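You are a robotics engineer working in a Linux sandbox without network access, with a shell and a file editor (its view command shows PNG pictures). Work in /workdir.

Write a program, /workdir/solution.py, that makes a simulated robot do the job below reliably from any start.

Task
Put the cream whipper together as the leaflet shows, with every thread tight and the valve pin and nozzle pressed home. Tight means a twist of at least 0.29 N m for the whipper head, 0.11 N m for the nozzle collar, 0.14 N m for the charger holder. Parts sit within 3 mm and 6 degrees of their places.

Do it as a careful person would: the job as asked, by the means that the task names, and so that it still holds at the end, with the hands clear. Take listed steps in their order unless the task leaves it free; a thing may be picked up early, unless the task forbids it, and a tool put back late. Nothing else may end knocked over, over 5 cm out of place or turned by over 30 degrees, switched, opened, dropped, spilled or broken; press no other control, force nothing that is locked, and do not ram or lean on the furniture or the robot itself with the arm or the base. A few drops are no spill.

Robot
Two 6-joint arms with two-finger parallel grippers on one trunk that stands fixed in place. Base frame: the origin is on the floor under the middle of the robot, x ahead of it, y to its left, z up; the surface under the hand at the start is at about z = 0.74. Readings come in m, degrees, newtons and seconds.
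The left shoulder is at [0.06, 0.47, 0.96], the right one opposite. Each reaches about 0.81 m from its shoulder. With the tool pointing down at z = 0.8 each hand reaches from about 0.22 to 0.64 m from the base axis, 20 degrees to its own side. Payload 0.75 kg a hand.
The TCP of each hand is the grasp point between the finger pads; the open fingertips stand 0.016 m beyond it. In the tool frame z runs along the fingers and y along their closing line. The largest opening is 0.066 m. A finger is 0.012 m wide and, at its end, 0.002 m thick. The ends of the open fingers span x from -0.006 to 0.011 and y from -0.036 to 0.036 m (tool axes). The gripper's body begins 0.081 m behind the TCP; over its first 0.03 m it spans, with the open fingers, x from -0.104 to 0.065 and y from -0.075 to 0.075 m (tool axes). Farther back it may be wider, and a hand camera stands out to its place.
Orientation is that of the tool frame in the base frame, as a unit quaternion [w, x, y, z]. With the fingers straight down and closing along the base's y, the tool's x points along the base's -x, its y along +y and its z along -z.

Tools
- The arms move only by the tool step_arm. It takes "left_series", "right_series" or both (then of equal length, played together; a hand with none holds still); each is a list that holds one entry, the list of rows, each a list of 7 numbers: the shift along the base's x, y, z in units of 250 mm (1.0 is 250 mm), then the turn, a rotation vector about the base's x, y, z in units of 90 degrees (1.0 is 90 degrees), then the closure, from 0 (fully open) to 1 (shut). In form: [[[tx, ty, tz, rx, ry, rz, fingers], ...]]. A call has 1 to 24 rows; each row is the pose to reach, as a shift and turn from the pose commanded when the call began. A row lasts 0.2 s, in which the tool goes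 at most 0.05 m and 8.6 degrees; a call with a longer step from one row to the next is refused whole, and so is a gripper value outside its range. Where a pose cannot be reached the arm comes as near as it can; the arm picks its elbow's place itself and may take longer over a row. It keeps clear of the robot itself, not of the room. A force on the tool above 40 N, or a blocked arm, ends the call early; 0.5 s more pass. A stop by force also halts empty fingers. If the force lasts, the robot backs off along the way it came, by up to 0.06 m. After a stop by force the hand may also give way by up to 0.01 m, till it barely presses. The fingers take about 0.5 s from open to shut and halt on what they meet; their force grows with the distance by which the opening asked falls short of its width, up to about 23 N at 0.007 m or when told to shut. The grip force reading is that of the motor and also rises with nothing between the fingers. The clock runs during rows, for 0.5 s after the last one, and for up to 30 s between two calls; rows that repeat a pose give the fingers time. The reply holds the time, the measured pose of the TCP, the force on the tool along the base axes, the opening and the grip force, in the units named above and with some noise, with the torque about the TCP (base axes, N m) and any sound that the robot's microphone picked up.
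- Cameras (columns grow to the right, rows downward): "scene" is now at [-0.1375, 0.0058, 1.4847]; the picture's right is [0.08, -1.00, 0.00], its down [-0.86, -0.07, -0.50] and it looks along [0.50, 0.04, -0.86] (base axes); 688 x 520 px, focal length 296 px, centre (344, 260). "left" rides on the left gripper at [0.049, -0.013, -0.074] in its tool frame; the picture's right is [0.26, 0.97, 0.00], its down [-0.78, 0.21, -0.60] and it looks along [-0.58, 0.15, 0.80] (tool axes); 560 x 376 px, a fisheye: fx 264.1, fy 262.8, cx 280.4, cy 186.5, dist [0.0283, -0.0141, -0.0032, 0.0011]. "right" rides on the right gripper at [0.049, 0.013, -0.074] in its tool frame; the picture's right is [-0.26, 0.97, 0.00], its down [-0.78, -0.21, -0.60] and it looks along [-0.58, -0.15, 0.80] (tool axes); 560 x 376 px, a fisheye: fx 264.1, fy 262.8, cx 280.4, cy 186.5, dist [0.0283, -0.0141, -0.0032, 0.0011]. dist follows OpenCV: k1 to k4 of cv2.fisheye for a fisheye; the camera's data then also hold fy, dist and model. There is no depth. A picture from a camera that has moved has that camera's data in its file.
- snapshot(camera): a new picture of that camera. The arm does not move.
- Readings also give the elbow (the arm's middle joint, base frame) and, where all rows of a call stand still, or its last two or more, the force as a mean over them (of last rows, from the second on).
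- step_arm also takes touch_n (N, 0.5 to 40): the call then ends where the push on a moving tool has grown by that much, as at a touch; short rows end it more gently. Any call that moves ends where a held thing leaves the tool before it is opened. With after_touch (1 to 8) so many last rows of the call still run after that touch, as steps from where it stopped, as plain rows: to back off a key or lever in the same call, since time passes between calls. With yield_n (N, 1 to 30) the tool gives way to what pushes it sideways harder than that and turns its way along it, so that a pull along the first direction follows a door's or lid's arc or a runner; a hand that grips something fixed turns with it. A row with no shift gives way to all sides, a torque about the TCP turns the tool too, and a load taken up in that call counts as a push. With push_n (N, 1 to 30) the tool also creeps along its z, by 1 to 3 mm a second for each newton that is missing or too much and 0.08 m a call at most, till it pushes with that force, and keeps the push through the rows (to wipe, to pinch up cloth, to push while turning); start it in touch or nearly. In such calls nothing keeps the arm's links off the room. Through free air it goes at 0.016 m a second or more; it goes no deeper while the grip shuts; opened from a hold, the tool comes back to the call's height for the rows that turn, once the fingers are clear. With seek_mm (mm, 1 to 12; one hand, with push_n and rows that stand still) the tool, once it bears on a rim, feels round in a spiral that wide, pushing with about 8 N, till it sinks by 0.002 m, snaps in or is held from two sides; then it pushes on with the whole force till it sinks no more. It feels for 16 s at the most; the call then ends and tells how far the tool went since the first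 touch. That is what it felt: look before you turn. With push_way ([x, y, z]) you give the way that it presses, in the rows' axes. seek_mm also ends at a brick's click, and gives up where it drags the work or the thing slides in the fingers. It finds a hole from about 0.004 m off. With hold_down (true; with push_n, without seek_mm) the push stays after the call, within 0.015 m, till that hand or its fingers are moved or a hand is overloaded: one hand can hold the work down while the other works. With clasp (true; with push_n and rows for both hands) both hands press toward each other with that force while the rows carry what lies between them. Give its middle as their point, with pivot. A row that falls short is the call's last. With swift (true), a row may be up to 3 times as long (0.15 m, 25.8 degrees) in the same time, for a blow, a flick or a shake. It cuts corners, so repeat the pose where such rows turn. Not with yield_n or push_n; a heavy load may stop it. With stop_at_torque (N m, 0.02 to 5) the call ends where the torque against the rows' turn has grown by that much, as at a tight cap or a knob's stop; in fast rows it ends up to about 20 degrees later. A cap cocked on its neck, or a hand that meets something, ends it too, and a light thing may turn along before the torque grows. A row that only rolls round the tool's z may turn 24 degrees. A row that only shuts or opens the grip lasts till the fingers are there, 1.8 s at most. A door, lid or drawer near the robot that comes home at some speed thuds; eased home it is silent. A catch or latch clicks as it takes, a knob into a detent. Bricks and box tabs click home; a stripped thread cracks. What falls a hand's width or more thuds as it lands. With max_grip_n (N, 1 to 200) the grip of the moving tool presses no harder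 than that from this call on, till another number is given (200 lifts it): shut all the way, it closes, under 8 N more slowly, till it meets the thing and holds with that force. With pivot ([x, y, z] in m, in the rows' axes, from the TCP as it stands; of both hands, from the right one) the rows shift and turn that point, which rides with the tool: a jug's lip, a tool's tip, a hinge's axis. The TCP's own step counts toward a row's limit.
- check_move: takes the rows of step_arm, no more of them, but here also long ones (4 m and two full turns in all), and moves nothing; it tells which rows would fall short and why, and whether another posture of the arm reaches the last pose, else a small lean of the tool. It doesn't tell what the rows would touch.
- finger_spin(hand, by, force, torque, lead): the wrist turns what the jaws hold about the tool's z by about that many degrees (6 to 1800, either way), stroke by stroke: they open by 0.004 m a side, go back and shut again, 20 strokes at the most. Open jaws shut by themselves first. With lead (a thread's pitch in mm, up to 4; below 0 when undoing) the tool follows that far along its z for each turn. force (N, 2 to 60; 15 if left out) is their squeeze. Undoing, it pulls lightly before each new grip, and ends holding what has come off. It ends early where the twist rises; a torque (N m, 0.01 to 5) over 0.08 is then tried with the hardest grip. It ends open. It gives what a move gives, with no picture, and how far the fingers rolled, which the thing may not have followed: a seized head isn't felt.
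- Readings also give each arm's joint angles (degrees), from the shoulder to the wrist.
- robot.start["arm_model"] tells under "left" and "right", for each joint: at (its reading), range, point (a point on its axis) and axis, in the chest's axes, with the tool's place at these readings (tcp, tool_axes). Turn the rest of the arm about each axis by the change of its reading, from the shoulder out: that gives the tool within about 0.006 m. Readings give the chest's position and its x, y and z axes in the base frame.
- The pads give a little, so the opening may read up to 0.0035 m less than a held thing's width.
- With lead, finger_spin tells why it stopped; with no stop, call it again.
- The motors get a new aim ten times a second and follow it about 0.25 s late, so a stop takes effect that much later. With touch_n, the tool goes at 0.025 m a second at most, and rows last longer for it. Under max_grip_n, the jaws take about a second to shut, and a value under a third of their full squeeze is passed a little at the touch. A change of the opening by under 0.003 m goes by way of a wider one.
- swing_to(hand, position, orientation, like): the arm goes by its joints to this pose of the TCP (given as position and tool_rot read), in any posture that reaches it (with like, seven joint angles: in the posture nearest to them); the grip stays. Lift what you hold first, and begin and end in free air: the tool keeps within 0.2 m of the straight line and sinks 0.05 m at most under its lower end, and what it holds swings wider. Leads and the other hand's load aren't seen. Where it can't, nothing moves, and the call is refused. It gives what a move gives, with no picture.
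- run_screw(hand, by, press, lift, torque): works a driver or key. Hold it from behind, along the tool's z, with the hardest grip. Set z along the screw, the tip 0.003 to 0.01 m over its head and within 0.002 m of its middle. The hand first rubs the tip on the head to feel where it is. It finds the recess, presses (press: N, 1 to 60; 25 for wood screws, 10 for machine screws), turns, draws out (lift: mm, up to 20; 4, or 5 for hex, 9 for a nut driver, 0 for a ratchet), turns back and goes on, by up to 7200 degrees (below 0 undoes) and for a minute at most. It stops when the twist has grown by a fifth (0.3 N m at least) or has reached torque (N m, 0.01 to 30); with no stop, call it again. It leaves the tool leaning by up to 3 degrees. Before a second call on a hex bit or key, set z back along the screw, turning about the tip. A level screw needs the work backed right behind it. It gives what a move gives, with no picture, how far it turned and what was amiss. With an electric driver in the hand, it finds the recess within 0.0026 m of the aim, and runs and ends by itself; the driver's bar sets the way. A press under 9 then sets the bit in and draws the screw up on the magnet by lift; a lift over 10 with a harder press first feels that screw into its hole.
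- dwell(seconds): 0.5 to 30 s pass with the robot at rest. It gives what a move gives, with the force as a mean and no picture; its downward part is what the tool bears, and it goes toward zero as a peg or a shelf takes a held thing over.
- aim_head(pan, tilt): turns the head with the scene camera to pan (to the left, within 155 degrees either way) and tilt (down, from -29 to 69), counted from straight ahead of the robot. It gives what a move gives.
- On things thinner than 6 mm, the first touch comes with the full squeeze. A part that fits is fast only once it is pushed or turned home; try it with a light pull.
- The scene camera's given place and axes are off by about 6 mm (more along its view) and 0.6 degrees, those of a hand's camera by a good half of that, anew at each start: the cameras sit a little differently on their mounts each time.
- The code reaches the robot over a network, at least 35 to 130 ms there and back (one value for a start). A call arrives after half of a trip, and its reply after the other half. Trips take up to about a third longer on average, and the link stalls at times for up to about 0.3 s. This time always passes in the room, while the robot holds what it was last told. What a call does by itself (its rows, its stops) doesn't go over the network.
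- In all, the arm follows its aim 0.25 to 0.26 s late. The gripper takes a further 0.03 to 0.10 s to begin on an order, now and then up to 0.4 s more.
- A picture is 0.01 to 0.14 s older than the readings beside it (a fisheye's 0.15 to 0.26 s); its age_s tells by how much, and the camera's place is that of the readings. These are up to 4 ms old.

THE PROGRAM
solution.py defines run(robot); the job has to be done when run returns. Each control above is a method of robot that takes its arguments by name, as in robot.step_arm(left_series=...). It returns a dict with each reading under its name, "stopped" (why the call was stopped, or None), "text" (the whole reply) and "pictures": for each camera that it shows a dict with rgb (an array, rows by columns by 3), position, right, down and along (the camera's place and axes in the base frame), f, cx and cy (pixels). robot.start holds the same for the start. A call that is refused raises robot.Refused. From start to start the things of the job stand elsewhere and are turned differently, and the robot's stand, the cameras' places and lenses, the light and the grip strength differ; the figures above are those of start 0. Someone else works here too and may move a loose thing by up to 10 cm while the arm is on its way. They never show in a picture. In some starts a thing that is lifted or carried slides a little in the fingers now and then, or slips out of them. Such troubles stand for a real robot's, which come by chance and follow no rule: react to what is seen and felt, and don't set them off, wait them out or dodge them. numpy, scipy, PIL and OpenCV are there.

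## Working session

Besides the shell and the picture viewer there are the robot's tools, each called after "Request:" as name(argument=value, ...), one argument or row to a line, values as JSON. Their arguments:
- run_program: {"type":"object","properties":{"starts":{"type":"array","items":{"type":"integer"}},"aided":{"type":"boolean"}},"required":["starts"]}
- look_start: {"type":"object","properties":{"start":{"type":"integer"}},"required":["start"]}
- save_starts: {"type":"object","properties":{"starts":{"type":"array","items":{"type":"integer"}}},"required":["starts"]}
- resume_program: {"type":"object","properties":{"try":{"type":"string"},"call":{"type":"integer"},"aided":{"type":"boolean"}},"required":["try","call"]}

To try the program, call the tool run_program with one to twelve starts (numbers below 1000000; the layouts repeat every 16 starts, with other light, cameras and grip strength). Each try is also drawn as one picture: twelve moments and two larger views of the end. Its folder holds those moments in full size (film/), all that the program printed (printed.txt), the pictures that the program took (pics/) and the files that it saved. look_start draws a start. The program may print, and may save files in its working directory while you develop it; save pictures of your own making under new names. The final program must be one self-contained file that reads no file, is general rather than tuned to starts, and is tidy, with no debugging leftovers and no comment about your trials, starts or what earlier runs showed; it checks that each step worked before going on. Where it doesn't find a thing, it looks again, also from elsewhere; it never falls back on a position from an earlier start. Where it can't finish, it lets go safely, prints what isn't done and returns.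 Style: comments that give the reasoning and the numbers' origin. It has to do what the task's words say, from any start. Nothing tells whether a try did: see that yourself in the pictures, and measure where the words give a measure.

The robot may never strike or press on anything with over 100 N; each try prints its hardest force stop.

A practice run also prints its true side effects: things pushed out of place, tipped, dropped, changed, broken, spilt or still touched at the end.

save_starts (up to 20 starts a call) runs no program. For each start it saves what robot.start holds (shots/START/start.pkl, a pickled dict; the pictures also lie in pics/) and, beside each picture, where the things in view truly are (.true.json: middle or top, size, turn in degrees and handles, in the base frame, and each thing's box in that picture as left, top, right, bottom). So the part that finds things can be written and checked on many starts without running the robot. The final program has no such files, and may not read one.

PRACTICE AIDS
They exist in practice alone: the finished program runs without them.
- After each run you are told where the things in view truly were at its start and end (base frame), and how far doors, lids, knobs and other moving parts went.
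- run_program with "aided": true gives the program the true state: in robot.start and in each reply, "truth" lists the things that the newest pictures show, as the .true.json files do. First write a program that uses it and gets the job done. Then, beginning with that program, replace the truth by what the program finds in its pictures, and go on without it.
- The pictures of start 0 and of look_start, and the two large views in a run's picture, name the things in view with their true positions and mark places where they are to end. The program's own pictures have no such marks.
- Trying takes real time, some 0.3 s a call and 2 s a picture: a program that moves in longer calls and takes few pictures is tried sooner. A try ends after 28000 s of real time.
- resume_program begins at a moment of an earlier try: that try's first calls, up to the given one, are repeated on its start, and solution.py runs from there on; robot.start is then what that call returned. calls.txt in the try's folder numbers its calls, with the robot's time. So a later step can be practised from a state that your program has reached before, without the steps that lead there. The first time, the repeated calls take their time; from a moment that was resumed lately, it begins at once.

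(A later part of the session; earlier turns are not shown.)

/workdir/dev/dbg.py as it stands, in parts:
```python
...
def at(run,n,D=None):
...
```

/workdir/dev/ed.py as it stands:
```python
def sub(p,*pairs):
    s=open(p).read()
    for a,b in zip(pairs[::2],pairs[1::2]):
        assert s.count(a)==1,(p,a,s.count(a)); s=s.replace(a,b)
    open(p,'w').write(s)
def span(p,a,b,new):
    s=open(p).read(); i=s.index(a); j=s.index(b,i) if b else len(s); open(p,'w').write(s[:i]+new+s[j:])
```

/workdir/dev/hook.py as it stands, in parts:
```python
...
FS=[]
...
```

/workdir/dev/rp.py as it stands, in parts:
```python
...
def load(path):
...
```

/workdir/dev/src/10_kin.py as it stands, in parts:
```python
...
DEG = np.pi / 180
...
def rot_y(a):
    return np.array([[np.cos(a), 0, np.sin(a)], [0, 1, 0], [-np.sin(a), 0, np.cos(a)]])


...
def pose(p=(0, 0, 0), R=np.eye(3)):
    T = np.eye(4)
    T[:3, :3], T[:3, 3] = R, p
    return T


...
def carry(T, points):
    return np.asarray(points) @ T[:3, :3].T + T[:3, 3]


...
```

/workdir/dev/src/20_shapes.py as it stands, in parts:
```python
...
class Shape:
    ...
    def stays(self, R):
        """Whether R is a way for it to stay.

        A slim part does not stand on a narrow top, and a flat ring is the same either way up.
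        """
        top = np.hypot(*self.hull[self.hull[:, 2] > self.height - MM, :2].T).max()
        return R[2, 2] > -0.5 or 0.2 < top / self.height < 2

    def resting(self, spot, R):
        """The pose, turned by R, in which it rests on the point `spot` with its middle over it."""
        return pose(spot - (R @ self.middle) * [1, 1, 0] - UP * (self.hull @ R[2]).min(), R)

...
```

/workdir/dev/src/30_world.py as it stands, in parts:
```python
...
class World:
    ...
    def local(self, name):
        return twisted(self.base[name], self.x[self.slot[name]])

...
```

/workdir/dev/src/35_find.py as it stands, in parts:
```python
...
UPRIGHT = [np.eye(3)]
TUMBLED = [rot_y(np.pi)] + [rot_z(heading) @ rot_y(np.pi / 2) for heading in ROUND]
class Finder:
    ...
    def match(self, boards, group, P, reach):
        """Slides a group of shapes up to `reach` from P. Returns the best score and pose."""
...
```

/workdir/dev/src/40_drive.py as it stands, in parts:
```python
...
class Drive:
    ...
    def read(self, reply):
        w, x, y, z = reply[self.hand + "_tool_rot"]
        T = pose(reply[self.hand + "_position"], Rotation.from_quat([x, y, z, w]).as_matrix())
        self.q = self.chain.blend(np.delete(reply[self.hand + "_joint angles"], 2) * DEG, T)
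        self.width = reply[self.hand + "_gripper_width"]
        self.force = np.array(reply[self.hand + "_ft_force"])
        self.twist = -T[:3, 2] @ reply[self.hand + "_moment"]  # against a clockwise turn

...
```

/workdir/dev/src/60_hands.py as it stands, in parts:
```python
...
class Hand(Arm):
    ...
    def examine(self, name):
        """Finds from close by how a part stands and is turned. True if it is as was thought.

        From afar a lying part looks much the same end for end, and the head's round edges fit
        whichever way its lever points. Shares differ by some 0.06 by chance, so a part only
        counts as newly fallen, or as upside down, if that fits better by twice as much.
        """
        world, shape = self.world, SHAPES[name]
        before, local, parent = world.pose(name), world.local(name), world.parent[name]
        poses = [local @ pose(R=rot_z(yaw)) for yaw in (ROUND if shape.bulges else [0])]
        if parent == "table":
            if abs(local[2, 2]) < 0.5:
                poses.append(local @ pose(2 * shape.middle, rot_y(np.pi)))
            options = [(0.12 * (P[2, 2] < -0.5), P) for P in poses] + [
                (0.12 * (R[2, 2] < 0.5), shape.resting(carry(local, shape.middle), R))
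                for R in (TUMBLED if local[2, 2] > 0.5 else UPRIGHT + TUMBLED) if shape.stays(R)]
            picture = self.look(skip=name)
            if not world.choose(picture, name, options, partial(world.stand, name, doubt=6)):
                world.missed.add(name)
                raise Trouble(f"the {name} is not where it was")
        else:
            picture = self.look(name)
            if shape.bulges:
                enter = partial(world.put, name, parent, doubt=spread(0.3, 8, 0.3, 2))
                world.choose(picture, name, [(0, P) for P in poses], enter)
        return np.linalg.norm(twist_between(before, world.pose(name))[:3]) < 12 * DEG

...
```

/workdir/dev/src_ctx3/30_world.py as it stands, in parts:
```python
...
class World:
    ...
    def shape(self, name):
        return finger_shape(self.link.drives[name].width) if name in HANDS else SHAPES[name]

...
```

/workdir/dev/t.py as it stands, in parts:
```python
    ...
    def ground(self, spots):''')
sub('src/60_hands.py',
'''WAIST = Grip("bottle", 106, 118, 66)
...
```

```bash
cd /workdir/dev; export OMP_NUM_THREADS=1 OPENBLAS_NUM_THREADS=1; cat > x1.py <<'EOF'
# replay examine() on logged pictures
exec(open('/workdir/dev/dbg.py').read())
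import re
for s in sys.argv[2:]:
    run='%s_start%s'%(sys.argv[1],s); D=load('/workdir/runs/'+run); seen=set()
    for l in open('/workdir/runs/%s/notes.txt'%run):
        m=re.match(r'(\d+) .*choose \w+ \[.*?\] (\w+) est.* true\[(.*?)\] t(\d+)',l)
        if not m or m[1] in seen or m[2] not in ('pin','gasket','nozzle'): continue
        seen.add(m[1]); n=int(m[1]); name=m[2]
        _,J,W,p=at(run,n,D)
        if W.parent[name]!='table': continue
        H=J.left if p.camera=='left' else J.right; H.snapshot=lambda:p
        t0=np.arccos(np.clip(W.pose(name)[2,2],-1,1))/DEG; FS=[]; f=W.fit
        def fit(pp,nn):
            r=f(pp,nn); nn==name and FS.append(r); return r
        W.fit=fit
        try: r=H.examine(name)
        except Trouble as e: r='T'
        t1=np.arccos(np.clip(W.pose(name)[2,2],-1,1))/DEG
        bad=abs(t1-int(m[4])%180)>20
        print(s,n,name,'was %d now %d true %s'%(t0,t1,m[4]),r,np.array(FS[:3]),len(FS),'%.2f'%max(FS),'<<<<' if bad else '',flush=True)
EOF
(python3 x1.py 028 55 48 59 > o1.txt 2>&1 &  python3 x1.py 028 56 53 58 > o2.txt 2>&1; wait); cat o1.txt o2.txt
```

```text
55 52 gasket was 0 now 0 true 0 T [0.08 0.02 0.03] 25 0.12 
55 89 gasket was 0 now 0 true 0 True [0.71 0.14 0.17] 25 0.71 
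55 93 gasket was 176 now 0 true 0 False [0.75 0.71 0.19] 26 0.75 
55 112 gasket was 89 now 91 true 90 False [0.77 0.81 0.26] 3 0.81 
55 115 gasket was 87 now 89 true 90 False [0.84 0.88 0.1 ] 3 0.88 
55 137 gasket was 90 now 89 true 90 False [0.84 0.87 0.04] 3 0.87 
55 140 gasket was 90 now 89 true 90 False [0.82 0.83 0.21] 3 0.83 
55 160 gasket was 0 now 0 true 180 True [0.88] 1 0.88 
55 163 gasket was 0 now 0 true 180 True [0.8  0.16 0.19] 25 0.80 
55 406 pin was 0 now 0 true 0 True [0.73 0.79 0.6 ] 26 0.79 
55 408 pin was 176 now 0 true 0 False [0.77 0.82] 2 0.82 
55 452 pin was 176 now 0 true 0 False [0.67 0.72 0.64] 27 0.72 
55 455 pin was 0 now 0 true 0 True [0.79 0.85 0.53] 26 0.85 
55 457 nozzle was 0 now 0 true 0 True [0.81] 1 0.81 
55 477 nozzle was 0 now 0 true 0 True [0.96] 1 0.96 
55 480 nozzle was 0 now 0 true 0 True [0.99] 1 0.99 
55 502 nozzle was 0 now 0 true 0 True [0.97] 1 0.97 
48 59 gasket was 0 now 0 true 0 True [0.74 0.17 0.13] 25 0.74 
48 63 gasket was 179 now 0 true 0 False [0.87 0.84] 2 0.87 
48 86 gasket was 89 now 89 true 90 False [0.82 0.84 0.15] 3 0.84 
48 89 gasket was 90 now 91 true 90 True [0.87 0.86 0.27] 3 0.87 
48 115 gasket was 0 now 0 true 180 True [0.77 0.16 0.13] 25 0.77 
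48 119 gasket was 0 now 0 true 180 True [0.8  0.12 0.13] 25 0.80 
48 146 gasket was 0 now 0 true 180 True [0.75 0.19 0.02] 25 0.75 
48 149 gasket was 0 now 0 true 180 True [0.77 0.17 0.2 ] 25 0.77 
48 491 pin was 91 now 92 true 90 True [0.93] 1 0.93 
48 510 pin was 90 now 85 true 90 True [0.94] 1 0.94 
48 513 pin was 85 now 86 true 90 True [0.99] 1 0.99 
48 537 pin was 0 now 0 true 0 True [0.93] 1 0.93 
48 541 pin was 0 now 0 true 0 True [0.91] 1 0.91 
48 810 nozzle was 0 now 0 true 0 True [0.99] 1 0.99 
59 61 gasket was 0 now 0 true 0 True [0.74 0.26 0.2 ] 25 0.74 
59 83 gasket was 0 now 0 true 0 True [0.76 0.11 0.15] 25 0.76 
59 86 gasket was 0 now 0 true 0 True [0.74 0.12 0.04] 25 0.74 
59 346 pin was 96 now 97 true 90 True [1.05] 1 1.05 
59 372 pin was 90 now 92 true 90 True [1.03] 1 1.03 
59 375 pin was 92 now 92 true 90 T [0.1 0.1 0.1] 28 0.10 
59 411 pin was 89 now 92 true 90 True [0.97] 1 0.97 
59 429 pin was 90 now 93 true 90 True [1.03] 1 1.03 
59 432 pin was 92 now 94 true 90 True [1.05] 1 1.05 
59 450 pin was 90 now 92 true 90 True [1.03] 1 1.03 
59 454 pin was 92 now 90 true 90 True [0.94] 1 0.94 
59 476 pin was 0 now 0 true 0 True [0.95] 1 0.95 
59 479 pin was 0 now 0 true 0 True [0.92] 1 0.92 
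59 628 nozzle was 0 now 0 true 0 True [0.93] 1 0.93 
59 647 nozzle was 0 now 0 true 0 True [0.95] 1 0.95 
59 650 nozzle was 0 now 0 true 0 True [0.94] 1 0.94 
56 55 gasket was 0 now 0 true 0 T [0.3  0.25 0.23] 25 0.30 
56 91 gasket was 0 now 0 true 0 True [0.75 0.25 0.24] 25 0.75 
56 95 gasket was 179 now 0 true 0 False [0.72 0.73 0.27] 26 0.73 
56 117 gasket was 89 now 91 true 90 False [0.86 0.88 0.21] 3 0.88 
56 120 gasket was 88 now 90 true 90 True [0.84 0.84 0.23] 3 0.84 
56 142 gasket was 0 now 0 true 179 True [0.86] 1 0.86 <<<<
56 145 gasket was 0 now 0 true 179 True [0.8  0.16 0.17] 25 0.80 <<<<
56 394 pin was 0 now 0 true 0 True [0.82] 1 0.82 
56 397 pin was 82 now 0 true 0 False [0.63 0.51 0.9 ] 3 0.90 
56 400 pin was 0 now 0 true 0 True [0.92] 1 0.92 
56 424 pin was 0 now 0 true 0 True [0.85] 1 0.85 
56 458 pin was 175 now 0 true 0 False [0.89 0.88] 2 0.89 
56 461 pin was 0 now 0 true 0 True [0.85] 1 0.85 
56 463 pin was 173 now 0 true 0 False [0.82 0.82] 2 0.82 
56 466 pin was 0 now 0 true 0 True [0.89] 1 0.89 
56 468 pin was 173 now 0 true 0 False [0.77 0.86] 2 0.86 
56 487 pin was 89 now 87 true 90 False [0.71 0.95] 2 0.95 
56 491 pin was 87 now 92 true 90 True [1.03] 1 1.03 
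56 511 pin was 89 now 94 true 90 True [1.03] 1 1.03 
56 515 pin was 93 now 88 true 90 True [0.97] 1 0.97 
56 537 pin was 90 now 87 true 90 True [1.] 1 1.00 
56 541 pin was 86 now 86 true 90 True [0.98] 1 0.98 
56 564 pin was 0 now 0 true 0 True [1.05] 1 1.05 
56 568 pin was 0 now 0 true 0 True [0.85] 1 0.85 
56 570 pin was 173 now 0 true 0 False [0.76 0.86] 2 0.86 
56 605 pin was 0 now 0 true 0 True [0.89] 1 0.89 
56 628 pin was 0 now 91 true 90 False [0.77 0.47 0.59] 15 0.95 
56 662 pin was 91 now 94 true 90 True [1.05] 1 1.05 
56 680 pin was 89 now 92 true 90 True [1.] 1 1.00 
56 684 pin was 92 now 88 true 90 True [0.96] 1 0.96 
56 706 pin was 0 now 0 true 0 True [0.86] 1 0.86 
56 709 pin was 0 now 0 true 0 True [0.93] 1 0.93 
56 771 pin was 90 now 87 true 90 True [0.99] 1 0.99 
56 793 pin was 0 now 0 true 0 True [0.91] 1 0.91 
56 796 pin was 0 now 0 true 0 True [0.87] 1 0.87 
56 819 pin was 0 now 86 true 90 False [0.47 0.61 0.15] 21 1.04 
53 54 gasket was 0 now 0 true 0 True [0.77 0.15 0.16] 25 0.77 
53 72 gasket was 0 now 0 true 0 True [0.8  0.26 0.13] 25 0.80 
53 76 gasket was 0 now 0 true 0 True [0.76 0.19 0.16] 25 0.76 
53 319 pin was 0 now 0 true 0 True [0.97] 1 0.97 
53 321 pin was 175 now 0 true 0 False [0.87 0.88] 2 0.88 
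53 324 pin was 0 now 0 true 0 True [0.87] 1 0.87 
53 326 pin was 172 now 0 true 0 False [0.9  0.87] 2 0.90 
53 350 pin was 89 now 90 true 90 False [0.86 0.87 0.23] 3 0.87 
53 354 pin was 86 now 87 true 90 True [0.91 0.63 0.66] 3 0.91 
53 381 pin was 0 now 0 true 0 True [0.92] 1 0.92 
53 385 pin was 0 now 0 true 0 True [0.88] 1 0.88 
53 528 nozzle was 0 now 0 true 0 True [0.94] 1 0.94 
53 590 nozzle was 0 now 0 true 0 True [0.86] 1 0.86 
53 639 nozzle was 0 now 0 true 0 True [0.92] 1 0.92 
53 681 nozzle was 0 now 0 true 0 True [0.95] 1 0.95 
53 721 nozzle was 0 now 0 true 0 True [0.91] 1 0.91 
53 764 nozzle was 0 now 0 true 0 True [0.82] 1 0.82 
58 58 gasket was 0 now 0 true 0 True [0.81] 1 0.81 
58 78 gasket was 0 now 0 true 0 True [0.82] 1 0.82 
58 81 gasket was 0 now 0 true 0 True [0.78 0.18 0.19] 25 0.78 
58 344 pin was 0 now 0 true 0 True [0.93] 1 0.93 
58 367 pin was 0 now 0 true 0 True [0.95] 1 0.95 
58 371 pin was 0 now 0 true 0 True [0.93] 1 0.93 
58 638 nozzle was 0 now 0 true 0 True [0.99] 1 0.99 
58 659 nozzle was 0 now 0 true 0 True [1.] 1 1.00 
58 662 nozzle was 0 now 0 true 0 True [0.95] 1 0.95 
```

```bash
cd /workdir/dev; export OMP_NUM_THREADS=1 OPENBLAS_NUM_THREADS=1; python3 - <<'EOF'
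from ed import *
sub('src/60_hands.py','''            if abs(local[2, 2]) < 0.5:
                poses.append(local @ pose(2 * shape.middle, rot_y(np.pi)))
            options = [(0.12 * (P[2, 2] < -0.5), P) for P in poses] + [
                (0.12 * (R[2, 2] < 0.5), shape.resting(carry(local, shape.middle), R))
                for R in (TUMBLED if local[2, 2] > 0.5 else UPRIGHT + TUMBLED) if shape.stays(R)]
''','''            options = [(0.12 * (P[2, 2] < -0.5), P) for P in poses]
            if abs(local[2, 2]) < 0.5:
                options.append((0.03, local @ pose(2 * shape.middle, rot_y(np.pi))))
            others = TUMBLED if local[2, 2] > 0.5 else UPRIGHT + TUMBLED
            options += [(0.12 * (R[2, 2] < 0.5), shape.resting(carry(local, shape.middle), R))
                        for R in others if shape.stays(R)]
''')
EOF
python3 x1.py 028 48 | tail -8; grep -n -B3 -A6 "^375 " ../runs/028_start59/notes.txt | cut -c1-170 | head -30
(python3 dry.py move 2 0 5 7 13 > o1.txt 2>&1 &  python3 dry.py drop 3 2 8 12 14 15 > o2.txt 2>&1; wait); cat o1.txt o2.txt; ./build.sh e0.py
```

```text
48 146 gasket was 0 now 0 true 180 True [0.75 0.19 0.02] 25 0.75 
48 149 gasket was 0 now 0 true 180 True [0.77 0.17 0.2 ] 25 0.77 
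48 491 pin was 91 now 92 true 90 True [0.93] 1 0.93 
48 510 pin was 90 now 85 true 90 True [0.94] 1 0.94 
48 513 pin was 85 now 86 true 90 True [0.99] 1 0.99 
48 537 pin was 0 now 0 true 0 True [0.93] 1 0.93 
48 541 pin was 0 now 0 true 0 True [0.91] 1 0.91 
48 810 nozzle was 0 now 0 true 0 True [0.99] 1 0.99 
163-373 118s 27m relocated True pin est[289  30 746] t92 true[283  29 746] t90 y44
164-373 119s 27m relocate pin
165-373 119s 27m take right pin [  0. -90.]
166:375 120s 28m   look r rig 0.88 bot 0.43 hol 0.90 col 1.00
167:375 120s 28m   choose False [0. 0.] pin est[289  30 746] t92 true[324 -33 746] t90 y43
168:375 121s 28m   choose False [0. 0. 0.] pin est[289  30 746] t92 true[324 -33 746] t90 y43
169:375 121s 28m TROUBLE the pin is not where it was @ mount fetch shift relocate take examine
170-381 122s 28m survey
171-409 128s 29m   search pin 1 0.24
172-409 130s 29m   search pin 26 0.32
173-409 130s 29m    tray est[467 130 747] t0 true[460 130 749] t0 y-90
174-409 130s 29m    leaflet est[ 699 -158  869] t0 true[ 693 -155  873] t0 y-92
175-409 130s 29m    bottle est[ 341 -184  817] t0 true[ 334 -184  816] t0 y115
0  ok | h27/6 bot h66/50 gas [ 0.4  -0.15] h40/38 sie h36/32 hea h42/12 pinL h29/3 pin h40/13 col h40/35 hol | 30s deck 3
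5  ok | h25/13 bot h44/18 gas h115/24 gas [ 0.32 -0.06] h50/17 sie h69/23 sie h104/33 hea h25/3 col h30/17 noz h44/17 noz h45/26 hol h33/22 hol | 38s deck 34
7  ok | h25/5 bot h40/14 gas h40/16 gas [ 0.32 -0.19] h37/26 col h44/30 hol | 15s deck 20
13  ok | h43/48 gas [ 0.33 -0.08] h320/84 sie h40/17 hea h167/46 hea h35/24 pin h25/8 noz h43/29 hol | 28s deck 3
2 collar FAIL collar [ 0.4  -0.15  0.75] bot [ 0.34 -0.15]: neither hand can move the collar @ mount fetch shift | h39/24 bot h39/19 gas [ 0.34 -0.15] h39/25 sie h25/8 hol h25/3 noz h25/3 hol | 19s deck 20
8 head ok | h25/3 bot h43/16 gas h40/11 gas h111/33 gas [ 0.33 -0.19] h42/28 sie h244/47 heaL h34/4 hea h25/8 hol | 21s deck 28
12 holder FAIL holder [ 0.28 -0.24  0.75] bot [ 0.37 -0.14]: neither hand can move the holder @ mount fetch shift | h26/6 bot h40/14 gas [ 0.37 -0.14] h44/23 hea | 18s deck 16
14 gasket ok | h58/26 bot [ 0.29 -0.2 ] h42/36 sie h43/24 hea h40/13 col h32/38 hol | 16s deck 12
15 sieve ok | h27/6 bot h43/18 gas h111/31 gas [ 0.37 -0.17] h42/25 sieL h44/4 sie h64/22 hea h47/13 col h42/44 hol | 25s deck 2
```

Request:
run_program(
  starts=[60,61,62,63,64,66,69,71,72,73,74,75],
  aided=true,
)

```text
start 60: the program ran to its end; ended at 1172 s after 585 calls; force stops 0; side effects: none; picture: runs/029_start60/film.png
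truly, at the start (base frame, m): whipper bottle middle [0.301, -0.149, 0.816], turned -129.0 degrees; neck gasket middle [0.362, 0.114, 0.748], turned 75.0 degrees; neck sieve middle [0.411, 0.015, 0.76], turned -52.0 degrees; whipper head middle [0.529, 0.097, 0.762], turned -79.0 degrees; valve pin middle [0.342, -0.265, 0.751], turned -176.0 degrees; nozzle collar middle [0.28, -0.054, 0.763], turned -119.0 degrees; piping nozzle middle [0.309, -0.251, 0.755], turned -18.0 degrees; charger holder middle [0.434, -0.247, 0.783], turned -22.0 degrees; cream whipper parts tray middle [0.347, 0.061, 0.749], turned -86.0 degrees; cream whipper leaflet middle [0.579, -0.189, 0.873], turned -92.0 degrees
truly, at the end (base frame, m): whipper bottle middle [0.367, -0.136, 0.816], turned -148.0 degrees; neck gasket middle [0.367, -0.135, 0.874], turned 0.0 degrees; whipper head middle [0.364, -0.135, 0.9], turned 71.0 degrees; nozzle collar middle [0.28, -0.054, 0.763], turned -119.0 degrees; piping nozzle middle [0.309, -0.251, 0.755], turned -18.0 degrees; charger holder middle [0.434, -0.247, 0.783], turned -22.0 degrees
sieve: the sieve is not where it was
pin: the pin is not where it was
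pin: the pin is not where it was
pin: the pin is not where it was
pin: the pin is not where it was
pin: the pin is not where it was
pin: the pin is not where it was
Not done: pin, collar, nozzle, holder

start 61: the program ran to its end; ended at 1243 s after 591 calls; force stops 0; side effects: none; picture: runs/029_start61/film.png
truly, at the start (base frame, m): whipper bottle middle [0.326, -0.075, 0.816], turned 89.0 degrees; neck gasket middle [0.265, 0.328, 0.744], turned 164.0 degrees; neck sieve middle [0.511, 0.311, 0.756], turned 14.0 degrees; whipper head middle [0.335, 0.209, 0.766], turned 82.0 degrees; valve pin middle [0.431, 0.152, 0.755], turned 32.0 degrees; nozzle collar middle [0.44, -0.069, 0.76], turned 99.0 degrees; piping nozzle middle [0.283, 0.112, 0.759], turned -124.0 degrees; charger holder middle [0.484, 0.215, 0.783], turned -14.0 degrees; cream whipper leaflet middle [0.575, -0.039, 0.873], turned -89.0 degrees; cream whipper parts tray middle [0.36, 0.13, 0.749], turned -90.0 degrees
truly, at the end (base frame, m): whipper bottle middle [0.325, -0.077, 0.816], turned 86.0 degrees; neck gasket middle [0.325, -0.078, 0.874], turned 130.0 degrees; whipper head middle [0.322, -0.078, 0.9], turned 97.0 degrees; valve pin middle [0.294, -0.19, 0.746], turned 77.0 degrees; nozzle collar middle [0.44, -0.069, 0.76], turned 99.0 degrees; piping nozzle middle [0.283, 0.112, 0.759], turned -124.0 degrees; charger holder middle [0.484, 0.215, 0.783], turned -14.0 degrees
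pin: the pin is not home
pin: the pin is not in the grip
pin: the pin is not where it was
pin: the pin is not where it was
pin: the pin is not where it was
pin: the pin is not where it was
Not done: pin, collar, nozzle, holder

start 62: the program ran to its end; ended at 1387 s after 709 calls; force stops 0; side effects: none; picture: runs/029_start62/film.png
truly, at the start (base frame, m): whipper bottle middle [0.447, -0.022, 0.816], turned -154.0 degrees; neck gasket middle [0.399, 0.262, 0.748], turned -165.0 degrees; neck sieve middle [0.298, 0.359, 0.756], turned 115.0 degrees; whipper head middle [0.412, 0.101, 0.766], turned -174.0 degrees; valve pin middle [0.446, -0.098, 0.751], turned -127.0 degrees; nozzle collar middle [0.341, 0.083, 0.763], turned 158.0 degrees; piping nozzle middle [0.367, -0.107, 0.755], turned 10.0 degrees; charger holder middle [0.624, 0.21, 0.783], turned 44.0 degrees; cream whipper parts tray middle [0.392, 0.204, 0.749], turned -87.0 degrees; cream whipper leaflet middle [0.63, -0.146, 0.873], turned -88.0 degrees
truly, at the end (base frame, m): whipper bottle middle [0.299, -0.207, 0.816], turned -174.0 degrees; neck gasket middle [0.299, -0.207, 0.874], turned 126.0 degrees; whipper head middle [0.296, -0.205, 0.9], turned 60.0 degrees; nozzle collar middle [0.292, -0.219, 0.93], turned -55.0 degrees; piping nozzle middle [0.292, -0.219, 0.954], turned 14.0 degrees; charger holder middle [0.307, -0.193, 0.954], turned -179.0 degrees; cream whipper parts tray middle [0.392, 0.204, 0.749], turned -87.0 degrees
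The cream whipper is assembled.

start 63: the program ran to its end; ended at 1671 s after 833 calls; force stops 0; side effects: none; picture: runs/029_start63/film.png
truly, at the start (base frame, m): whipper bottle middle [0.434, -0.158, 0.816], turned -14.0 degrees; neck gasket middle [0.438, 0.19, 0.748], turned -149.0 degrees; neck sieve middle [0.407, 0.287, 0.756], turned 12.0 degrees; whipper head middle [0.454, 0.064, 0.766], turned 158.0 degrees; valve pin middle [0.274, -0.037, 0.751], turned -84.0 degrees; nozzle collar middle [0.347, 0.044, 0.763], turned -69.0 degrees; piping nozzle middle [0.359, -0.047, 0.755], turned 52.0 degrees; charger holder middle [0.563, 0.25, 0.783], turned 46.0 degrees; cream whipper parts tray middle [0.41, 0.13, 0.749], turned -90.0 degrees; cream whipper leaflet middle [0.669, -0.041, 0.873], turned -79.0 degrees
truly, at the end (base frame, m): whipper bottle middle [0.368, -0.17, 0.816], turned -49.0 degrees; neck gasket middle [0.369, -0.17, 0.874], turned 112.0 degrees; whipper head middle [0.371, -0.171, 0.9], turned -130.0 degrees; nozzle collar middle [0.377, -0.159, 0.93], turned 118.0 degrees; piping nozzle middle [0.377, -0.159, 0.955], turned 35.0 degrees; charger holder middle [0.358, -0.182, 0.954], turned 153.0 degrees
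pin: the pin is not where it was
The cream whipper is assembled.

start 64: the program ran to its end; ended at 1747 s after 895 calls; force stops 0; side effects: none; picture: runs/029_start64/film.png
truly, at the start (base frame, m): whipper bottle middle [0.48, -0.129, 0.816], turned 88.0 degrees; neck gasket middle [0.418, 0.403, 0.744], turned 1.0 degrees; neck sieve middle [0.521, 0.286, 0.76], turned 78.0 degrees; whipper head middle [0.408, 0.238, 0.766], turned -89.0 degrees; valve pin middle [0.385, 0.015, 0.746], turned 5.0 degrees; nozzle collar middle [0.386, 0.087, 0.763], turned -143.0 degrees; piping nozzle middle [0.48, -0.049, 0.755], turned 19.0 degrees; charger holder middle [0.613, 0.21, 0.783], turned -116.0 degrees; cream whipper parts tray middle [0.46, 0.18, 0.749], turned -90.0 degrees
truly, at the end (base frame, m): whipper bottle middle [0.4, -0.143, 0.816], turned 72.0 degrees; neck gasket middle [0.401, -0.143, 0.874], turned -107.0 degrees; whipper head middle [0.403, -0.142, 0.9], turned -65.0 degrees; nozzle collar middle [0.394, -0.13, 0.93], turned -87.0 degrees; piping nozzle middle [0.394, -0.13, 0.954], turned -30.0 degrees; charger holder middle [0.407, -0.157, 0.954], turned -3.0 degrees
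The cream whipper is assembled.

start 66: the program ran to its end; ended at 1347 s after 665 calls; force stops 0; side effects: none; picture: runs/029_start66/film.png
truly, at the start (base frame, m): whipper bottle middle [0.453, -0.29, 0.816], turned -126.0 degrees; neck gasket middle [0.42, 0.11, 0.748], turned -90.0 degrees; neck sieve middle [0.518, 0.109, 0.76], turned -111.0 degrees; whipper head middle [0.521, -0.178, 0.762], turned -94.0 degrees; valve pin middle [0.295, 0.031, 0.751], turned -149.0 degrees; nozzle collar middle [0.299, 0.077, 0.76], turned 152.0 degrees; piping nozzle middle [0.328, -0.25, 0.755], turned -131.0 degrees; charger holder middle [0.439, -0.166, 0.783], turned -174.0 degrees; cream whipper parts tray middle [0.46, 0.03, 0.749], turned -90.0 degrees; cream whipper leaflet middle [0.714, -0.222, 0.873], turned -96.0 degrees
truly, at the end (base frame, m): whipper bottle middle [0.341, -0.154, 0.816], turned -140.0 degrees; neck gasket middle [0.341, -0.154, 0.874], turned 141.0 degrees; whipper head middle [0.338, -0.152, 0.9], turned 53.0 degrees; nozzle collar middle [0.332, -0.165, 0.93], turned -82.0 degrees; piping nozzle middle [0.332, -0.165, 0.955], turned -117.0 degrees; charger holder middle [0.35, -0.141, 0.954], turned -87.0 degrees
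The cream whipper is assembled.

start 69: the program ran to its end; ended at 658 s after 344 calls; force stops 0; side effects: none; picture: runs/029_start69/film.png
truly, at the start (base frame, m): whipper bottle middle [0.438, -0.112, 0.816], turned 180.0 degrees; neck gasket middle [0.37, 0.21, 0.748], turned -90.0 degrees; neck sieve middle [0.294, 0.31, 0.756], turned -98.0 degrees; whipper head middle [0.444, 0.079, 0.766], turned 17.0 degrees; valve pin middle [0.451, -0.18, 0.751], turned 107.0 degrees; nozzle collar middle [0.346, -0.149, 0.76], turned 161.0 degrees; piping nozzle middle [0.479, 0.009, 0.759], turned 71.0 degrees; charger holder middle [0.519, 0.241, 0.783], turned -92.0 degrees; cream whipper parts tray middle [0.41, 0.13, 0.749], turned -90.0 degrees
truly, at the end (base frame, m): whipper bottle middle [0.263, -0.111, 0.773], turned 149.0 degrees; neck gasket middle [0.433, -0.103, 0.744], turned 37.0 degrees; neck sieve middle [0.294, 0.31, 0.756], turned -98.0 degrees; whipper head middle [0.444, 0.079, 0.766], turned 17.0 degrees; valve pin middle [0.451, -0.18, 0.751], turned 107.0 degrees; nozzle collar middle [0.365, -0.176, 0.76], turned 161.0 degrees; piping nozzle middle [0.479, 0.009, 0.759], turned 71.0 degrees; charger holder middle [0.519, 0.241, 0.783], turned -92.0 degrees
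gasket: the bottle is not where it was
gasket: neither hand can move the bottle
gasket: neither hand can move the bottle
gasket: neither hand can move the bottle
gasket: neither hand can move the bottle
gasket: neither hand can move the bottle
Not done: gasket, sieve, head, pin, collar, nozzle, holder

start 71: the program ran to its end; ended at 1369 s after 723 calls; force stops 0; side effects: none; picture: runs/029_start71/film.png
truly, at the start (base frame, m): whipper bottle middle [0.316, -0.14, 0.816], turned -7.0 degrees; neck gasket middle [0.29, 0.281, 0.744], turned 24.0 degrees; neck sieve middle [0.308, 0.116, 0.76], turned 172.0 degrees; whipper head middle [0.436, -0.113, 0.762], turned -43.0 degrees; valve pin middle [0.297, -0.063, 0.751], turned 145.0 degrees; nozzle collar middle [0.502, 0.145, 0.76], turned -128.0 degrees; piping nozzle middle [0.364, -0.07, 0.755], turned -19.0 degrees; charger holder middle [0.379, 0.273, 0.783], turned -11.0 degrees; cream whipper parts tray middle [0.36, 0.08, 0.749], turned -90.0 degrees; cream whipper leaflet middle [0.614, -0.146, 0.873], turned -85.0 degrees
truly, at the end (base frame, m): whipper bottle middle [0.315, -0.187, 0.816], turned -42.0 degrees; neck gasket middle [0.316, -0.187, 0.874], turned -40.0 degrees; whipper head middle [0.312, -0.187, 0.9], turned 85.0 degrees; nozzle collar middle [0.314, -0.201, 0.93], turned -15.0 degrees; piping nozzle middle [0.314, -0.201, 0.954], turned -20.0 degrees; charger holder middle [0.316, -0.171, 0.954], turned 108.0 degrees
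The cream whipper is assembled.

start 72: the program ran to its end; ended at 1359 s after 687 calls; force stops 0; side effects: none; picture: runs/029_start72/film.png
truly, at the start (base frame, m): whipper bottle middle [0.363, -0.199, 0.816], turned 92.0 degrees; neck gasket middle [0.517, 0.265, 0.744], turned -133.0 degrees; neck sieve middle [0.342, 0.265, 0.756], turned 106.0 degrees; whipper head middle [0.515, -0.01, 0.766], turned -62.0 degrees; valve pin middle [0.356, -0.112, 0.751], turned -158.0 degrees; nozzle collar middle [0.446, -0.234, 0.76], turned 47.0 degrees; piping nozzle middle [0.399, -0.012, 0.759], turned -23.0 degrees; charger holder middle [0.519, -0.108, 0.783], turned 166.0 degrees; cream whipper parts tray middle [0.46, 0.08, 0.749], turned -90.0 degrees; cream whipper leaflet middle [0.703, -0.226, 0.873], turned -95.0 degrees
truly, at the end (base frame, m): whipper bottle middle [0.319, -0.197, 0.816], turned 79.0 degrees; neck gasket middle [0.319, -0.197, 0.874], turned -166.0 degrees; whipper head middle [0.321, -0.195, 0.9], turned -34.0 degrees; nozzle collar middle [0.308, -0.19, 0.93], turned -2.0 degrees; piping nozzle middle [0.308, -0.19, 0.954], turned -25.0 degrees; charger holder middle [0.333, -0.206, 0.954], turned -18.0 degrees
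The cream whipper is assembled.

start 73: the program ran to its end; ended at 1571 s after 793 calls; force stops 0; side effects: none; picture: runs/029_start73/film.png
truly, at the start (base frame, m): whipper bottle middle [0.44, -0.109, 0.816], turned 158.0 degrees; neck gasket middle [0.37, 0.21, 0.748], turned -90.0 degrees; neck sieve middle [0.545, 0.302, 0.756], turned 174.0 degrees; whipper head middle [0.454, 0.073, 0.766], turned -169.0 degrees; valve pin middle [0.564, 0.167, 0.751], turned 99.0 degrees; nozzle collar middle [0.263, -0.107, 0.76], turned -176.0 degrees; piping nozzle middle [0.305, -0.087, 0.755], turned 93.0 degrees; charger holder middle [0.311, -0.137, 0.783], turned 103.0 degrees; cream whipper parts tray middle [0.41, 0.13, 0.749], turned -90.0 degrees; cream whipper leaflet middle [0.644, -0.138, 0.873], turned -86.0 degrees
truly, at the end (base frame, m): whipper bottle middle [0.419, -0.142, 0.816], turned 128.0 degrees; neck gasket middle [0.419, -0.142, 0.874], turned -120.0 degrees; whipper head middle [0.417, -0.14, 0.9], turned 53.0 degrees; nozzle collar middle [0.411, -0.153, 0.93], turned -121.0 degrees; piping nozzle middle [0.411, -0.153, 0.954], turned 74.0 degrees; charger holder middle [0.429, -0.129, 0.954], turned -70.0 degrees
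pin: the pin is not where it was
The cream whipper is assembled.

start 74: the program ran to its end; ended at 1540 s after 795 calls; force stops 0; side effects: none; picture: runs/029_start74/film.png
truly, at the start (base frame, m): whipper bottle middle [0.43, -0.149, 0.816], turned 11.0 degrees; neck gasket middle [0.504, 0.249, 0.748], turned 83.0 degrees; neck sieve middle [0.309, 0.319, 0.756], turned 36.0 degrees; whipper head middle [0.488, 0.105, 0.766], turned -90.0 degrees; nozzle collar middle [0.423, 0.073, 0.763], turned -17.0 degrees; piping nozzle middle [0.625, 0.192, 0.755], turned -132.0 degrees; charger holder middle [0.54, 0.004, 0.783], turned 58.0 degrees; cream whipper parts tray middle [0.46, 0.18, 0.749], turned -90.0 degrees
truly, at the end (base frame, m): whipper bottle middle [0.419, -0.133, 0.816], turned -44.0 degrees; neck gasket middle [0.419, -0.134, 0.874], turned -112.0 degrees; whipper head middle [0.419, -0.13, 0.9], turned 13.0 degrees; nozzle collar middle [0.406, -0.136, 0.93], turned 53.0 degrees; piping nozzle middle [0.406, -0.136, 0.954], turned 142.0 degrees; charger holder middle [0.435, -0.129, 0.954], turned 167.0 degrees
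The cream whipper is assembled.

start 75: the program ran to its end; ended at 730 s after 378 calls; force stops 0; side effects: whipper head on the floor; picture: runs/029_start75/film.png
truly, at the start (base frame, m): whipper bottle middle [0.442, -0.071, 0.816], turned 127.0 degrees; neck gasket middle [0.537, 0.313, 0.744], turned 143.0 degrees; neck sieve middle [0.537, -0.079, 0.756], turned 9.0 degrees; whipper head middle [0.495, 0.124, 0.766], turned -172.0 degrees; valve pin middle [0.337, 0.221, 0.746], turned -91.0 degrees; nozzle collar middle [0.474, -0.244, 0.76], turned -17.0 degrees; piping nozzle middle [0.305, 0.298, 0.755], turned -66.0 degrees; charger holder middle [0.35, -0.056, 0.783], turned 16.0 degrees; cream whipper parts tray middle [0.46, 0.13, 0.749], turned -90.0 degrees; cream whipper leaflet middle [0.693, -0.155, 0.873], turned -92.0 degrees
truly, at the end (base frame, m): whipper bottle middle [0.335, -0.182, 0.816], turned 126.0 degrees; neck gasket middle [0.335, -0.181, 0.874], turned 107.0 degrees; neck sieve middle [0.335, -0.182, 0.884], turned 24.0 degrees; whipper head middle [0.283, -0.561, 0.022], turned 85.0 degrees; valve pin middle [0.337, 0.221, 0.746], turned -91.0 degrees; nozzle collar middle [0.474, -0.244, 0.76], turned -17.0 degrees; piping nozzle middle [0.305, 0.298, 0.755], turned -66.0 degrees; charger holder middle [0.463, -0.192, 0.783], turned -1.0 degrees
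head: the right arm was stopped: stopped in row 16 (right hand): the held thing left the tool; the commanded pose is now the measured one
head: neither hand can move the head
head: neither hand can move the head
head: neither hand can move the head
head: neither hand can move the head
head: neither hand can move the head
Not done: head, pin, collar, nozzle, holder
```

```bash
cd /workdir; cp -r dev/src dev/src_029; cd runs; for s in 60 61; do echo "== $s"; sed -n '/===== pin/,$p' 029_start$s/notes.txt | grep -v "search\|  [a-z]* est" | cut -c1-190 | head -64; done
```

```text
== 60
348 136s 29m ===== pin
348 136s 29m take right pin [-30.   0.]
350 139s 29m   look r rig 1.00 noz 0.94 hol 0.96
350 141s 29m   choose True [0.79 0.75 0.7 ] pin est[ 345 -268  753] t0 true[ 342 -265  751] t0 y-176
353 141s 29m   look r noz 0.94 *pin 0.90
357 141s 30m   taken w 10.8 miss [-0.3  0.4 -1.9]
359 142s 30m   choose True [0.99 0.87 0.8 ] pin est[ 345 -270  774] t4 true[ 342 -266  774] t0 y-176
359 142s 30m   look r noz 0.87 *pin 0.99
359 142s 30m   lifted [-3.3 -0.2 28.6] axis [ 0.09  0.   -1.  ]
361 144s 30m   choose True [0.95 0.75 0.72] pin est[ 366 -150  966] t7 true[ 363 -147  962] t5 y-175
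361 144s 30m   look r *hea 0.68 bot 0.68 hol 0.73 noz 1.00 tra 1.00 *pin 0.95
363 145s 30m   choose True [0.81 0.56 0.55] pin est[ 370 -155  942] t25 true[ 363 -150  938] t12 y-175
363 145s 30m   look r *hea 0.86 hol 0.59 noz 0.94 tra 1.00 *pin 0.21
373 146s 31m   look r *hea 0.89 *pin 0.82 hol 0.87 col 0.89 tra 1.00
373 146s 31m   passes True [-1.   0.4 -2.5] F [-0.2 -0.4  3.8]
373 146s 31m   lowered left 0.2 F [-0.2 -0.4  3.8]
374 147s 31m   look r hea 0.88 *pin 0.85 hol 0.80 col 0.89 tra 1.00
374 147s 31m   attach pin [-14.1   1.1  39.1] pin est[ 364 -151  930] t0 true[ 356 -146  930] t38 y-170
384 147s 31m   pressed F [-2.3 -0.5 24.5]
386 147s 31m HEARD thud
389 148s 32m TROUBLE the pin is not where it was @ mount examine look
395 148s 32m survey
423 156s 33m ===== pin
423 156s 33m take right pin [-150.    0.]
426 157s 33m TROUBLE the pin is not where it was @ mount retake take examine look
433 158s 34m survey
461 165s 35m ===== pin
461 165s 35m take right pin [-150.    0.]
464 166s 35m TROUBLE the pin is not where it was @ mount retake take examine look
471 167s 35m survey
499 174s 36m ===== pin
499 174s 36m take right pin [-150.    0.]
502 175s 36m TROUBLE the pin is not where it was @ mount retake take examine look
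509 175s 37m survey
537 183s 38m ===== pin
537 183s 38m take right pin [-150.    0.]
540 185s 38m TROUBLE the pin is not where it was @ mount retake take examine look
547 185s 38m survey
575 193s 39m ===== pin
575 193s 39m take right pin [-150.    0.]
578 194s 40m TROUBLE the pin is not where it was @ mount retake take examine look
== 61
320 149s 29m ===== pin
320 149s 29m relocate pin
321 150s 30m take left pin [30.  0.]
323 151s 30m   look l lef 1.00 hol 0.94 tra 0.55
323 153s 30m   choose True [0.79 0.65 0.53] pin est[437 154 755] t0 true[431 152 755] t0 y32
326 153s 30m   look l *pin 0.78 hol 0.97 tra 0.58
329 154s 30m   taken w 10.4 miss [ 0.5 -0.7  0.5]
331 154s 30m   look l *pin 0.69 hol 0.92
331 154s 30m   lifted [-0.2  0.2 30. ] axis [ 0.02  0.   -1.  ]
333 155s 30m   look l *pin 0.76 noz 1.00 tra 0.95
336 155s 30m   lowered left -1.1 F [-3.4  6.9  1.9]
341 155s 30m   look l lef 0.99 noz 0.96 tra 0.73
341 155s 30m   choose True [0.85] pin est[333  50 755] t0 true[326  49 755] t0 y3
342 156s 30m relocated True pin est[333  50 755] t0 true[326  49 755] t0 y3
342 156s 30m take right pin [ 30. -15.]
344 157s 31m   look r rig 1.00 noz 0.92 col 0.91 tra 0.97
344 157s 31m   choose True [0.82] pin est[333  50 755] t0 true[326  49 755] t0 y3
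347 158s 31m   look r noz 1.00 *pin 0.90
354 158s 31m   taken w 10.6 miss [ 0.7 -1.5 -0.2]
356 159s 31m   choose True [1.05 0.9  0.71] pin est[335  51 779] t3 true[327  50 780] t1 y3
356 159s 31m   look r bot 0.57 noz 0.92 *pin 1.05
356 159s 31m   lifted [ 4.1  0.1 27.3] axis [-0.31 -0.01 -0.95]
358 161s 31m   choose True [0.92 0.9  0.81] pin est[336 -89 961] t13 true[326 -91 961] t3 y3
358 161s 31m   look r *hea 0.82 bot 0.86 hol 0.86 tra 0.97 *pin 0.42
361 162s 31m   choose True [0.98 0.83 0.71] pin est[341 -90 942] t37 true[325 -92 941] t11 y3
361 162s 31m   look r *hea 0.79 bot 0.96 hol 0.86 tra 0.98 *pin 0.98
372 163s 32m   look r *hea 0.84 *pin 0.72 noz 0.97 hol 1.00 tra 0.51
372 163s 32m   passes True [ 0.4 -0.7 -2.3] F [-3.6 -3.4  0.2]
373 163s 32m   lowered left 0.1 F [10.7  9.  -0.3]
374 164s 32m   look r hea 0.76 *pin 0.68 noz 0.97 hol 0.96 tra 0.60
374 164s 32m   attach pin [-13.9  -0.3  39. ] pin est[334 -90 929] t0 true[321 -91 932] t47 y5
384 164s 33m   pressed F [-0.6 -0.1 26. ]
389 165s 33m   look r rig 0.98 hea 0.80 *pin 0.75 bot 1.00 col 0.93 noz 1.00 tra 0.47
389 165s 33m TROUBLE the pin is not home @ _run_code mount
395 165s 33m survey
423 173s 34m ===== pin
423 173s 34m take right pin [-120.    0.]
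426 174s 35m   look r rig 0.93 hea 0.80 gas 0.44 *pin 0.78 bot 0.95 noz 0.97 tra 0.97
429 175s 35m   look r hea 0.79 gas 0.38 *pin 0.90 bot 0.97 noz 1.00 tra 1.00
432 175s 35m HEARD thud
432 175s 35m TROUBLE the pin is not in the grip @ mount retake take shut feel
439 175s 35m survey
467 182s 36m ===== pin
467 182s 36m take right pin [-150.    0.]
470 183s 36m TROUBLE the pin is not where it was @ mount retake take examine look
477 184s 36m survey
505 191s 38m ===== pin
505 191s 38m take right pin [-150.    0.]
508 192s 38m TROUBLE the pin is not where it was @ mount retake take examine look
515 193s 38m survey
543 200s 39m ===== pin
543 200s 39m take right pin [-150.    0.]
546 201s 40m TROUBLE the pin is not where it was @ mount retake take examine look
553 201s 40m survey
581 209s 41m ===== pin
581 209s 41m take right pin [-150.    0.]
584 211s 41m TROUBLE the pin is not where it was @ mount retake take examine look
```

```bash
cd /workdir/runs; for s in 69; do echo "== $s"; sed -n '/===== gasket/,$p' 029_start$s/notes.txt | grep -v "search" | cut -c1-190 | head -64; done; echo == 75;  sed -n '/===== head/,$p' 029_start75/notes.txt | cut -c1-190 | head -50
```

```text
== 69
31 29s 3m ===== gasket
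31 29s 3m relocate bottle
31 30s 3m take right bottle [30.  0.]
33 31s 3m   look r rig 0.99 pin 0.98 tra 1.00
33 31s 3m   choose True [0.94] bottle est[ 442 -116  814] t0 true[ 438 -112  816] t0 y180
36 32s 3m   look r *bot 0.93 pin 0.90 tra 1.00
40 32s 3m   taken w 47.1 miss [ 0.7  0.1 -0.5]
42 32s 4m   look r *bot 0.89 gas 0.92 pin 0.94 tra 1.00
42 32s 4m   lifted [  0.9   0.1 156.3] axis [-0. -0. -1.]
44 33s 4m   look r *bot 0.88 hea 0.73 col 0.92 noz 0.87 pin 0.89 hol 0.89 tra 0.90
48 33s 4m   lowered left -0.7 F [-4.3 -7.9  3.1]
53 34s 4m   look r rig 1.00 hea 0.75 gas 1.00 col 0.92 noz 0.84 pin 0.93 hol 0.91 tra 0.94
53 34s 4m   choose True [0.91] bottle est[290 -50 813] t0 true[286 -48 816] t0 y-165
54 34s 4m relocated True bottle est[290 -50 813] t0 true[286 -48 816] t0 y-165
54 34s 4m relocate gasket
54 35s 4m take left gasket [-45.   0.]
56 36s 4m   look l lef 0.99 hea 0.80 tra 0.89 noz 0.87
56 39s 4m   choose True [0.77 0.23 0.2 ] gasket est[376 206 747] t0 true[370 210 748] t0 y-90
59 40s 4m   look l lef 1.00 *gas 0.78 hea 0.80 tra 0.91 noz 0.86
62 40s 5m   taken w 58.8 miss [ 0.1 -0.4 -0.2]
64 40s 5m   look l *gas 0.75 hea 0.79 tra 0.91 noz 0.83
64 40s 5m   lifted [-0.1  0.1 16.6] axis [-0. -0. -1.]
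66 50s 5m   look l *gas 0.73 hea 0.71 noz 0.92 tra 0.88
73 50s 5m   lowered left 1.8 F [-5.4  8.5  8.4]
78 51s 6m   look l lef 1.00 hea 0.72 noz 0.90 tra 0.90
78 54s 6m   choose True [0.75 0.25 0.23] gasket est[377  50 746] t0 true[372  55 748] t0 y-67
79 54s 6m relocated True gasket est[377  50 746] t0 true[372  55 748] t0 y-67
79 54s 6m take right gasket [ 15. -15.]
81 55s 6m   look r rig 0.98 hea 0.78 tra 0.97 hol 0.88
81 55s 6m   choose True [0.83] gasket est[377  49 747] t0 true[372  55 748] t0 y-67
84 55s 6m   look r rig 0.99 *gas 0.77 hea 0.74 tra 0.86 hol 0.80
89 56s 6m   taken w 59.2 miss [ 1.2 -0.9 -0.2]
91 56s 6m   look r *gas 0.82 hea 0.71 tra 1.00 hol 0.86
91 56s 6m   lifted [ 3.2  0.1 17.4] axis [-0.28  0.   -0.96]
93 57s 6m   look r *gas 0.82 *bot 0.89 hea 0.79 col 0.98 pin 0.97 hol 0.85 tra 1.00
95 58s 6m   look r *gas 0.84 *bot 0.90 hea 0.77 col 0.92 pin 0.97 hol 0.76 tra 0.93
106 59s 7m   look r *gas 0.85 *bot 0.83 hea 0.75 col 0.96 noz 0.90 pin 0.89 hol 0.88 tra 0.89
106 59s 7m   passes True [ 1.3  0.6 -0.7] F [-2.2 -4.   6.8]
112 59s 7m   lowered left 13.1 F [0.9 0.6 9. ]
113 61s 7m   choose True [0.88 0.83 0.71] gasket est[290 -49 886] t15 true[287 -45 888] t15 y-67
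113 61s 7m   look r *gas 0.25 bot 0.55 hea 0.56 col 0.94 noz 0.80 pin 0.91 hol 0.85 tra 0.96
115 62s 7m TROUBLE the bottle is not where it was @ mount insert look
121 63s 8m   look r *gas 0.94 bot 0.41 col 1.00 noz 0.71 tra 0.76
126 63s 8m   lowered left 1.4 F [-10.3  -8.9   7.8]
131 64s 8m   look r rig 0.95 bot 0.42 col 1.00 noz 0.70 tra 0.97
131 64s 8m   choose True [0.95] gasket est[404 -91 743] t0 true[401 -86 744] t0 y39
136 64s 8m survey
165 195s 13m    tray est[416 125 745] t0 true[410 130 749] t0 y-90
165 195s 13m    leaflet est[639 -40 866] t0 true[636 -44 873] t0 y-93
165 195s 13m    bottle est[ 267 -116  772] t90 true[ 263 -111  773] t90 y149
165 195s 13m    gasket est[404 -91 743] t0 true[401 -86 744] t0 y39
165 195s 13m    sieve est[301 305 755] t0 true[294 310 756] t0 y-98
165 195s 13m    head est[450  71 765] t0 y15 true[444  79 766] t0 y17
165 195s 13m    pin est[ 452 -185  750] t0 true[ 451 -180  751] t0 y107
165 195s 13m    collar est[ 348 -153  758] t0 true[ 346 -149  760] t0 y161
165 195s 13m    nozzle est[483   3 758] t0 true[479   9 759] t0 y71
165 195s 13m    holder est[524 233 782] t0 true[519 241 783] t0 y-92
165 195s 13m ===== gasket
165 195s 13m relocate bottle
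165 195s 13m relocated False bottle est[ 267 -116  772] t90 true[ 263 -111  773] t90 y149
165 196s 13m relocate gasket
165 196s 13m take right gasket [-90.   0.]
167 197s 14m   look r rig 1.00 hea 0.86 pin 0.94 noz 0.84 hol 0.82 tra 0.92
167 201s 14m   choose True [0.76 0.38 0.34] gasket est[404 -91 743] t0 true[401 -86 744] t0 y39
== 75
150 63s 9m ===== head
150 63s 9m relocate holder
150 64s 9m take right holder [15.  0.]
152 65s 9m   look r rig 1.00 gas 0.91 bot 0.93 tra 0.97
152 65s 9m   choose True [0.99] holder est[359 -55 783] t0 true[350 -56 783] t0 y16
155 66s 9m   look r bot 0.90 *hol 0.97 pin 0.63
161 66s 9m   taken w 23.0 miss [ 0.  -0.2 -1.6]
163 66s 9m   look r bot 0.92 *hol 0.97 pin 0.86 tra 1.00
163 66s 9m   lifted [ 0.7 -0.2 79.3] axis [-0. -0. -1.]
165 67s 9m   look r *hol 0.91 col 0.85
169 67s 10m   lowered left 0.9 F [-6.5 -3.6  5.7]
174 67s 10m   look r rig 1.00 col 0.82
174 67s 10m   choose True [0.94] holder est[ 472 -191  783] t0 true[ 463 -192  783] t0 y-1
175 68s 10m relocated True holder est[ 472 -191  783] t0 true[ 463 -192  783] t0 y-1
175 68s 10m relocate head
175 69s 10m take left head [135.   0.]
177 70s 10m   look l lef 0.99 tra 0.97
177 81s 11m   choose True [0.76 0.59 0.59] head est[504 127 767] t0 y-172 true[495 124 766] t0 y-172
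180 81s 11m   look l lef 1.00 *hea 0.74 tra 0.97
185 81s 11m   taken w 59.2 miss [-0.3 -0.2 -1.1]
187 82s 11m   look l *hea 0.73
187 82s 11m   lifted [-0.1  0.  29.3] axis [ 0.01 -0.   -1.  ]
189 83s 11m   look l *hea 0.74 hol 0.89 col 0.92
195 83s 12m   lowered left 0.3 F [-1.2  1.9  1. ]
200 83s 12m   look l lef 1.00 hol 0.95 col 0.86 tra 1.00
200 88s 12m   choose True [0.82 0.8  0.63] head est[332 -28 763] t0 y-171 true[324 -33 762] t0 y-172
201 89s 12m relocated True head est[332 -28 763] t0 y-171 true[324 -33 762] t0 y-172
201 89s 12m take right head [-120.    0.]
203 89s 12m   look r rig 0.99 pin 0.93 noz 0.86 tra 1.00
203 99s 13m   choose True [0.79 0.73 0.65] head est[331 -29 763] t0 y-171 true[324 -33 762] t0 y-172
206 100s 13m   look r rig 1.00 *hea 0.81 pin 0.89 noz 0.92 tra 1.00
209 100s 13m   taken w 59.1 miss [-0.3  0.   0.5]
211 101s 13m   look r *hea 0.77 pin 0.89 tra 1.00
211 101s 13m   lifted [-0.5 -0.4 30.6] axis [ 0.01  0.01 -1.  ]
212 101s 13m HEARD thud, thud, thud, thud
212 101s 13m STOP stopped in row 16 (right hand): the held thing left the tool; the commanded pose is now the measured one
212 101s 13m TROUBLE the right arm was stopped: stopped in row 16 (right hand): the held thing left the tool; the commanded pose is now the measured one @ mount insert bring travel check
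213 101s 13m HEARD thud
218 101s 13m survey
246 112s 15m   search head 1 0.27
246 194s 16m   search head 26 0.31
246 194s 16m    tray est[468 130 746] t0 true[460 130 749] t0 y-90
246 194s 16m    leaflet est[ 714 -164  868] t0 true[ 693 -155  873] t0 y-92
246 194s 16m    bottle est[ 344 -181  816] t0 true[ 335 -182  816] t0 y126
246 194s 16m    gasket est[ 344 -180  874] t0 true[ 335 -181  874] t0 y107
246 194s 16m    sieve est[ 344 -181  884] t0 true[ 335 -182  884] t0 y24
246 194s 16m    head est[660  49 770] t89 y179 true[ 283 -561   22] t0 y85
246 194s 16m    pin est[346 223 747] t93 true[337 221 746] t90 y-91
246 194s 16m    collar est[ 482 -243  760] t0 true[ 474 -244  760] t0 y-17
246 194s 16m    nozzle est[313 297 755] t0 true[305 298 755] t0 y-66
```

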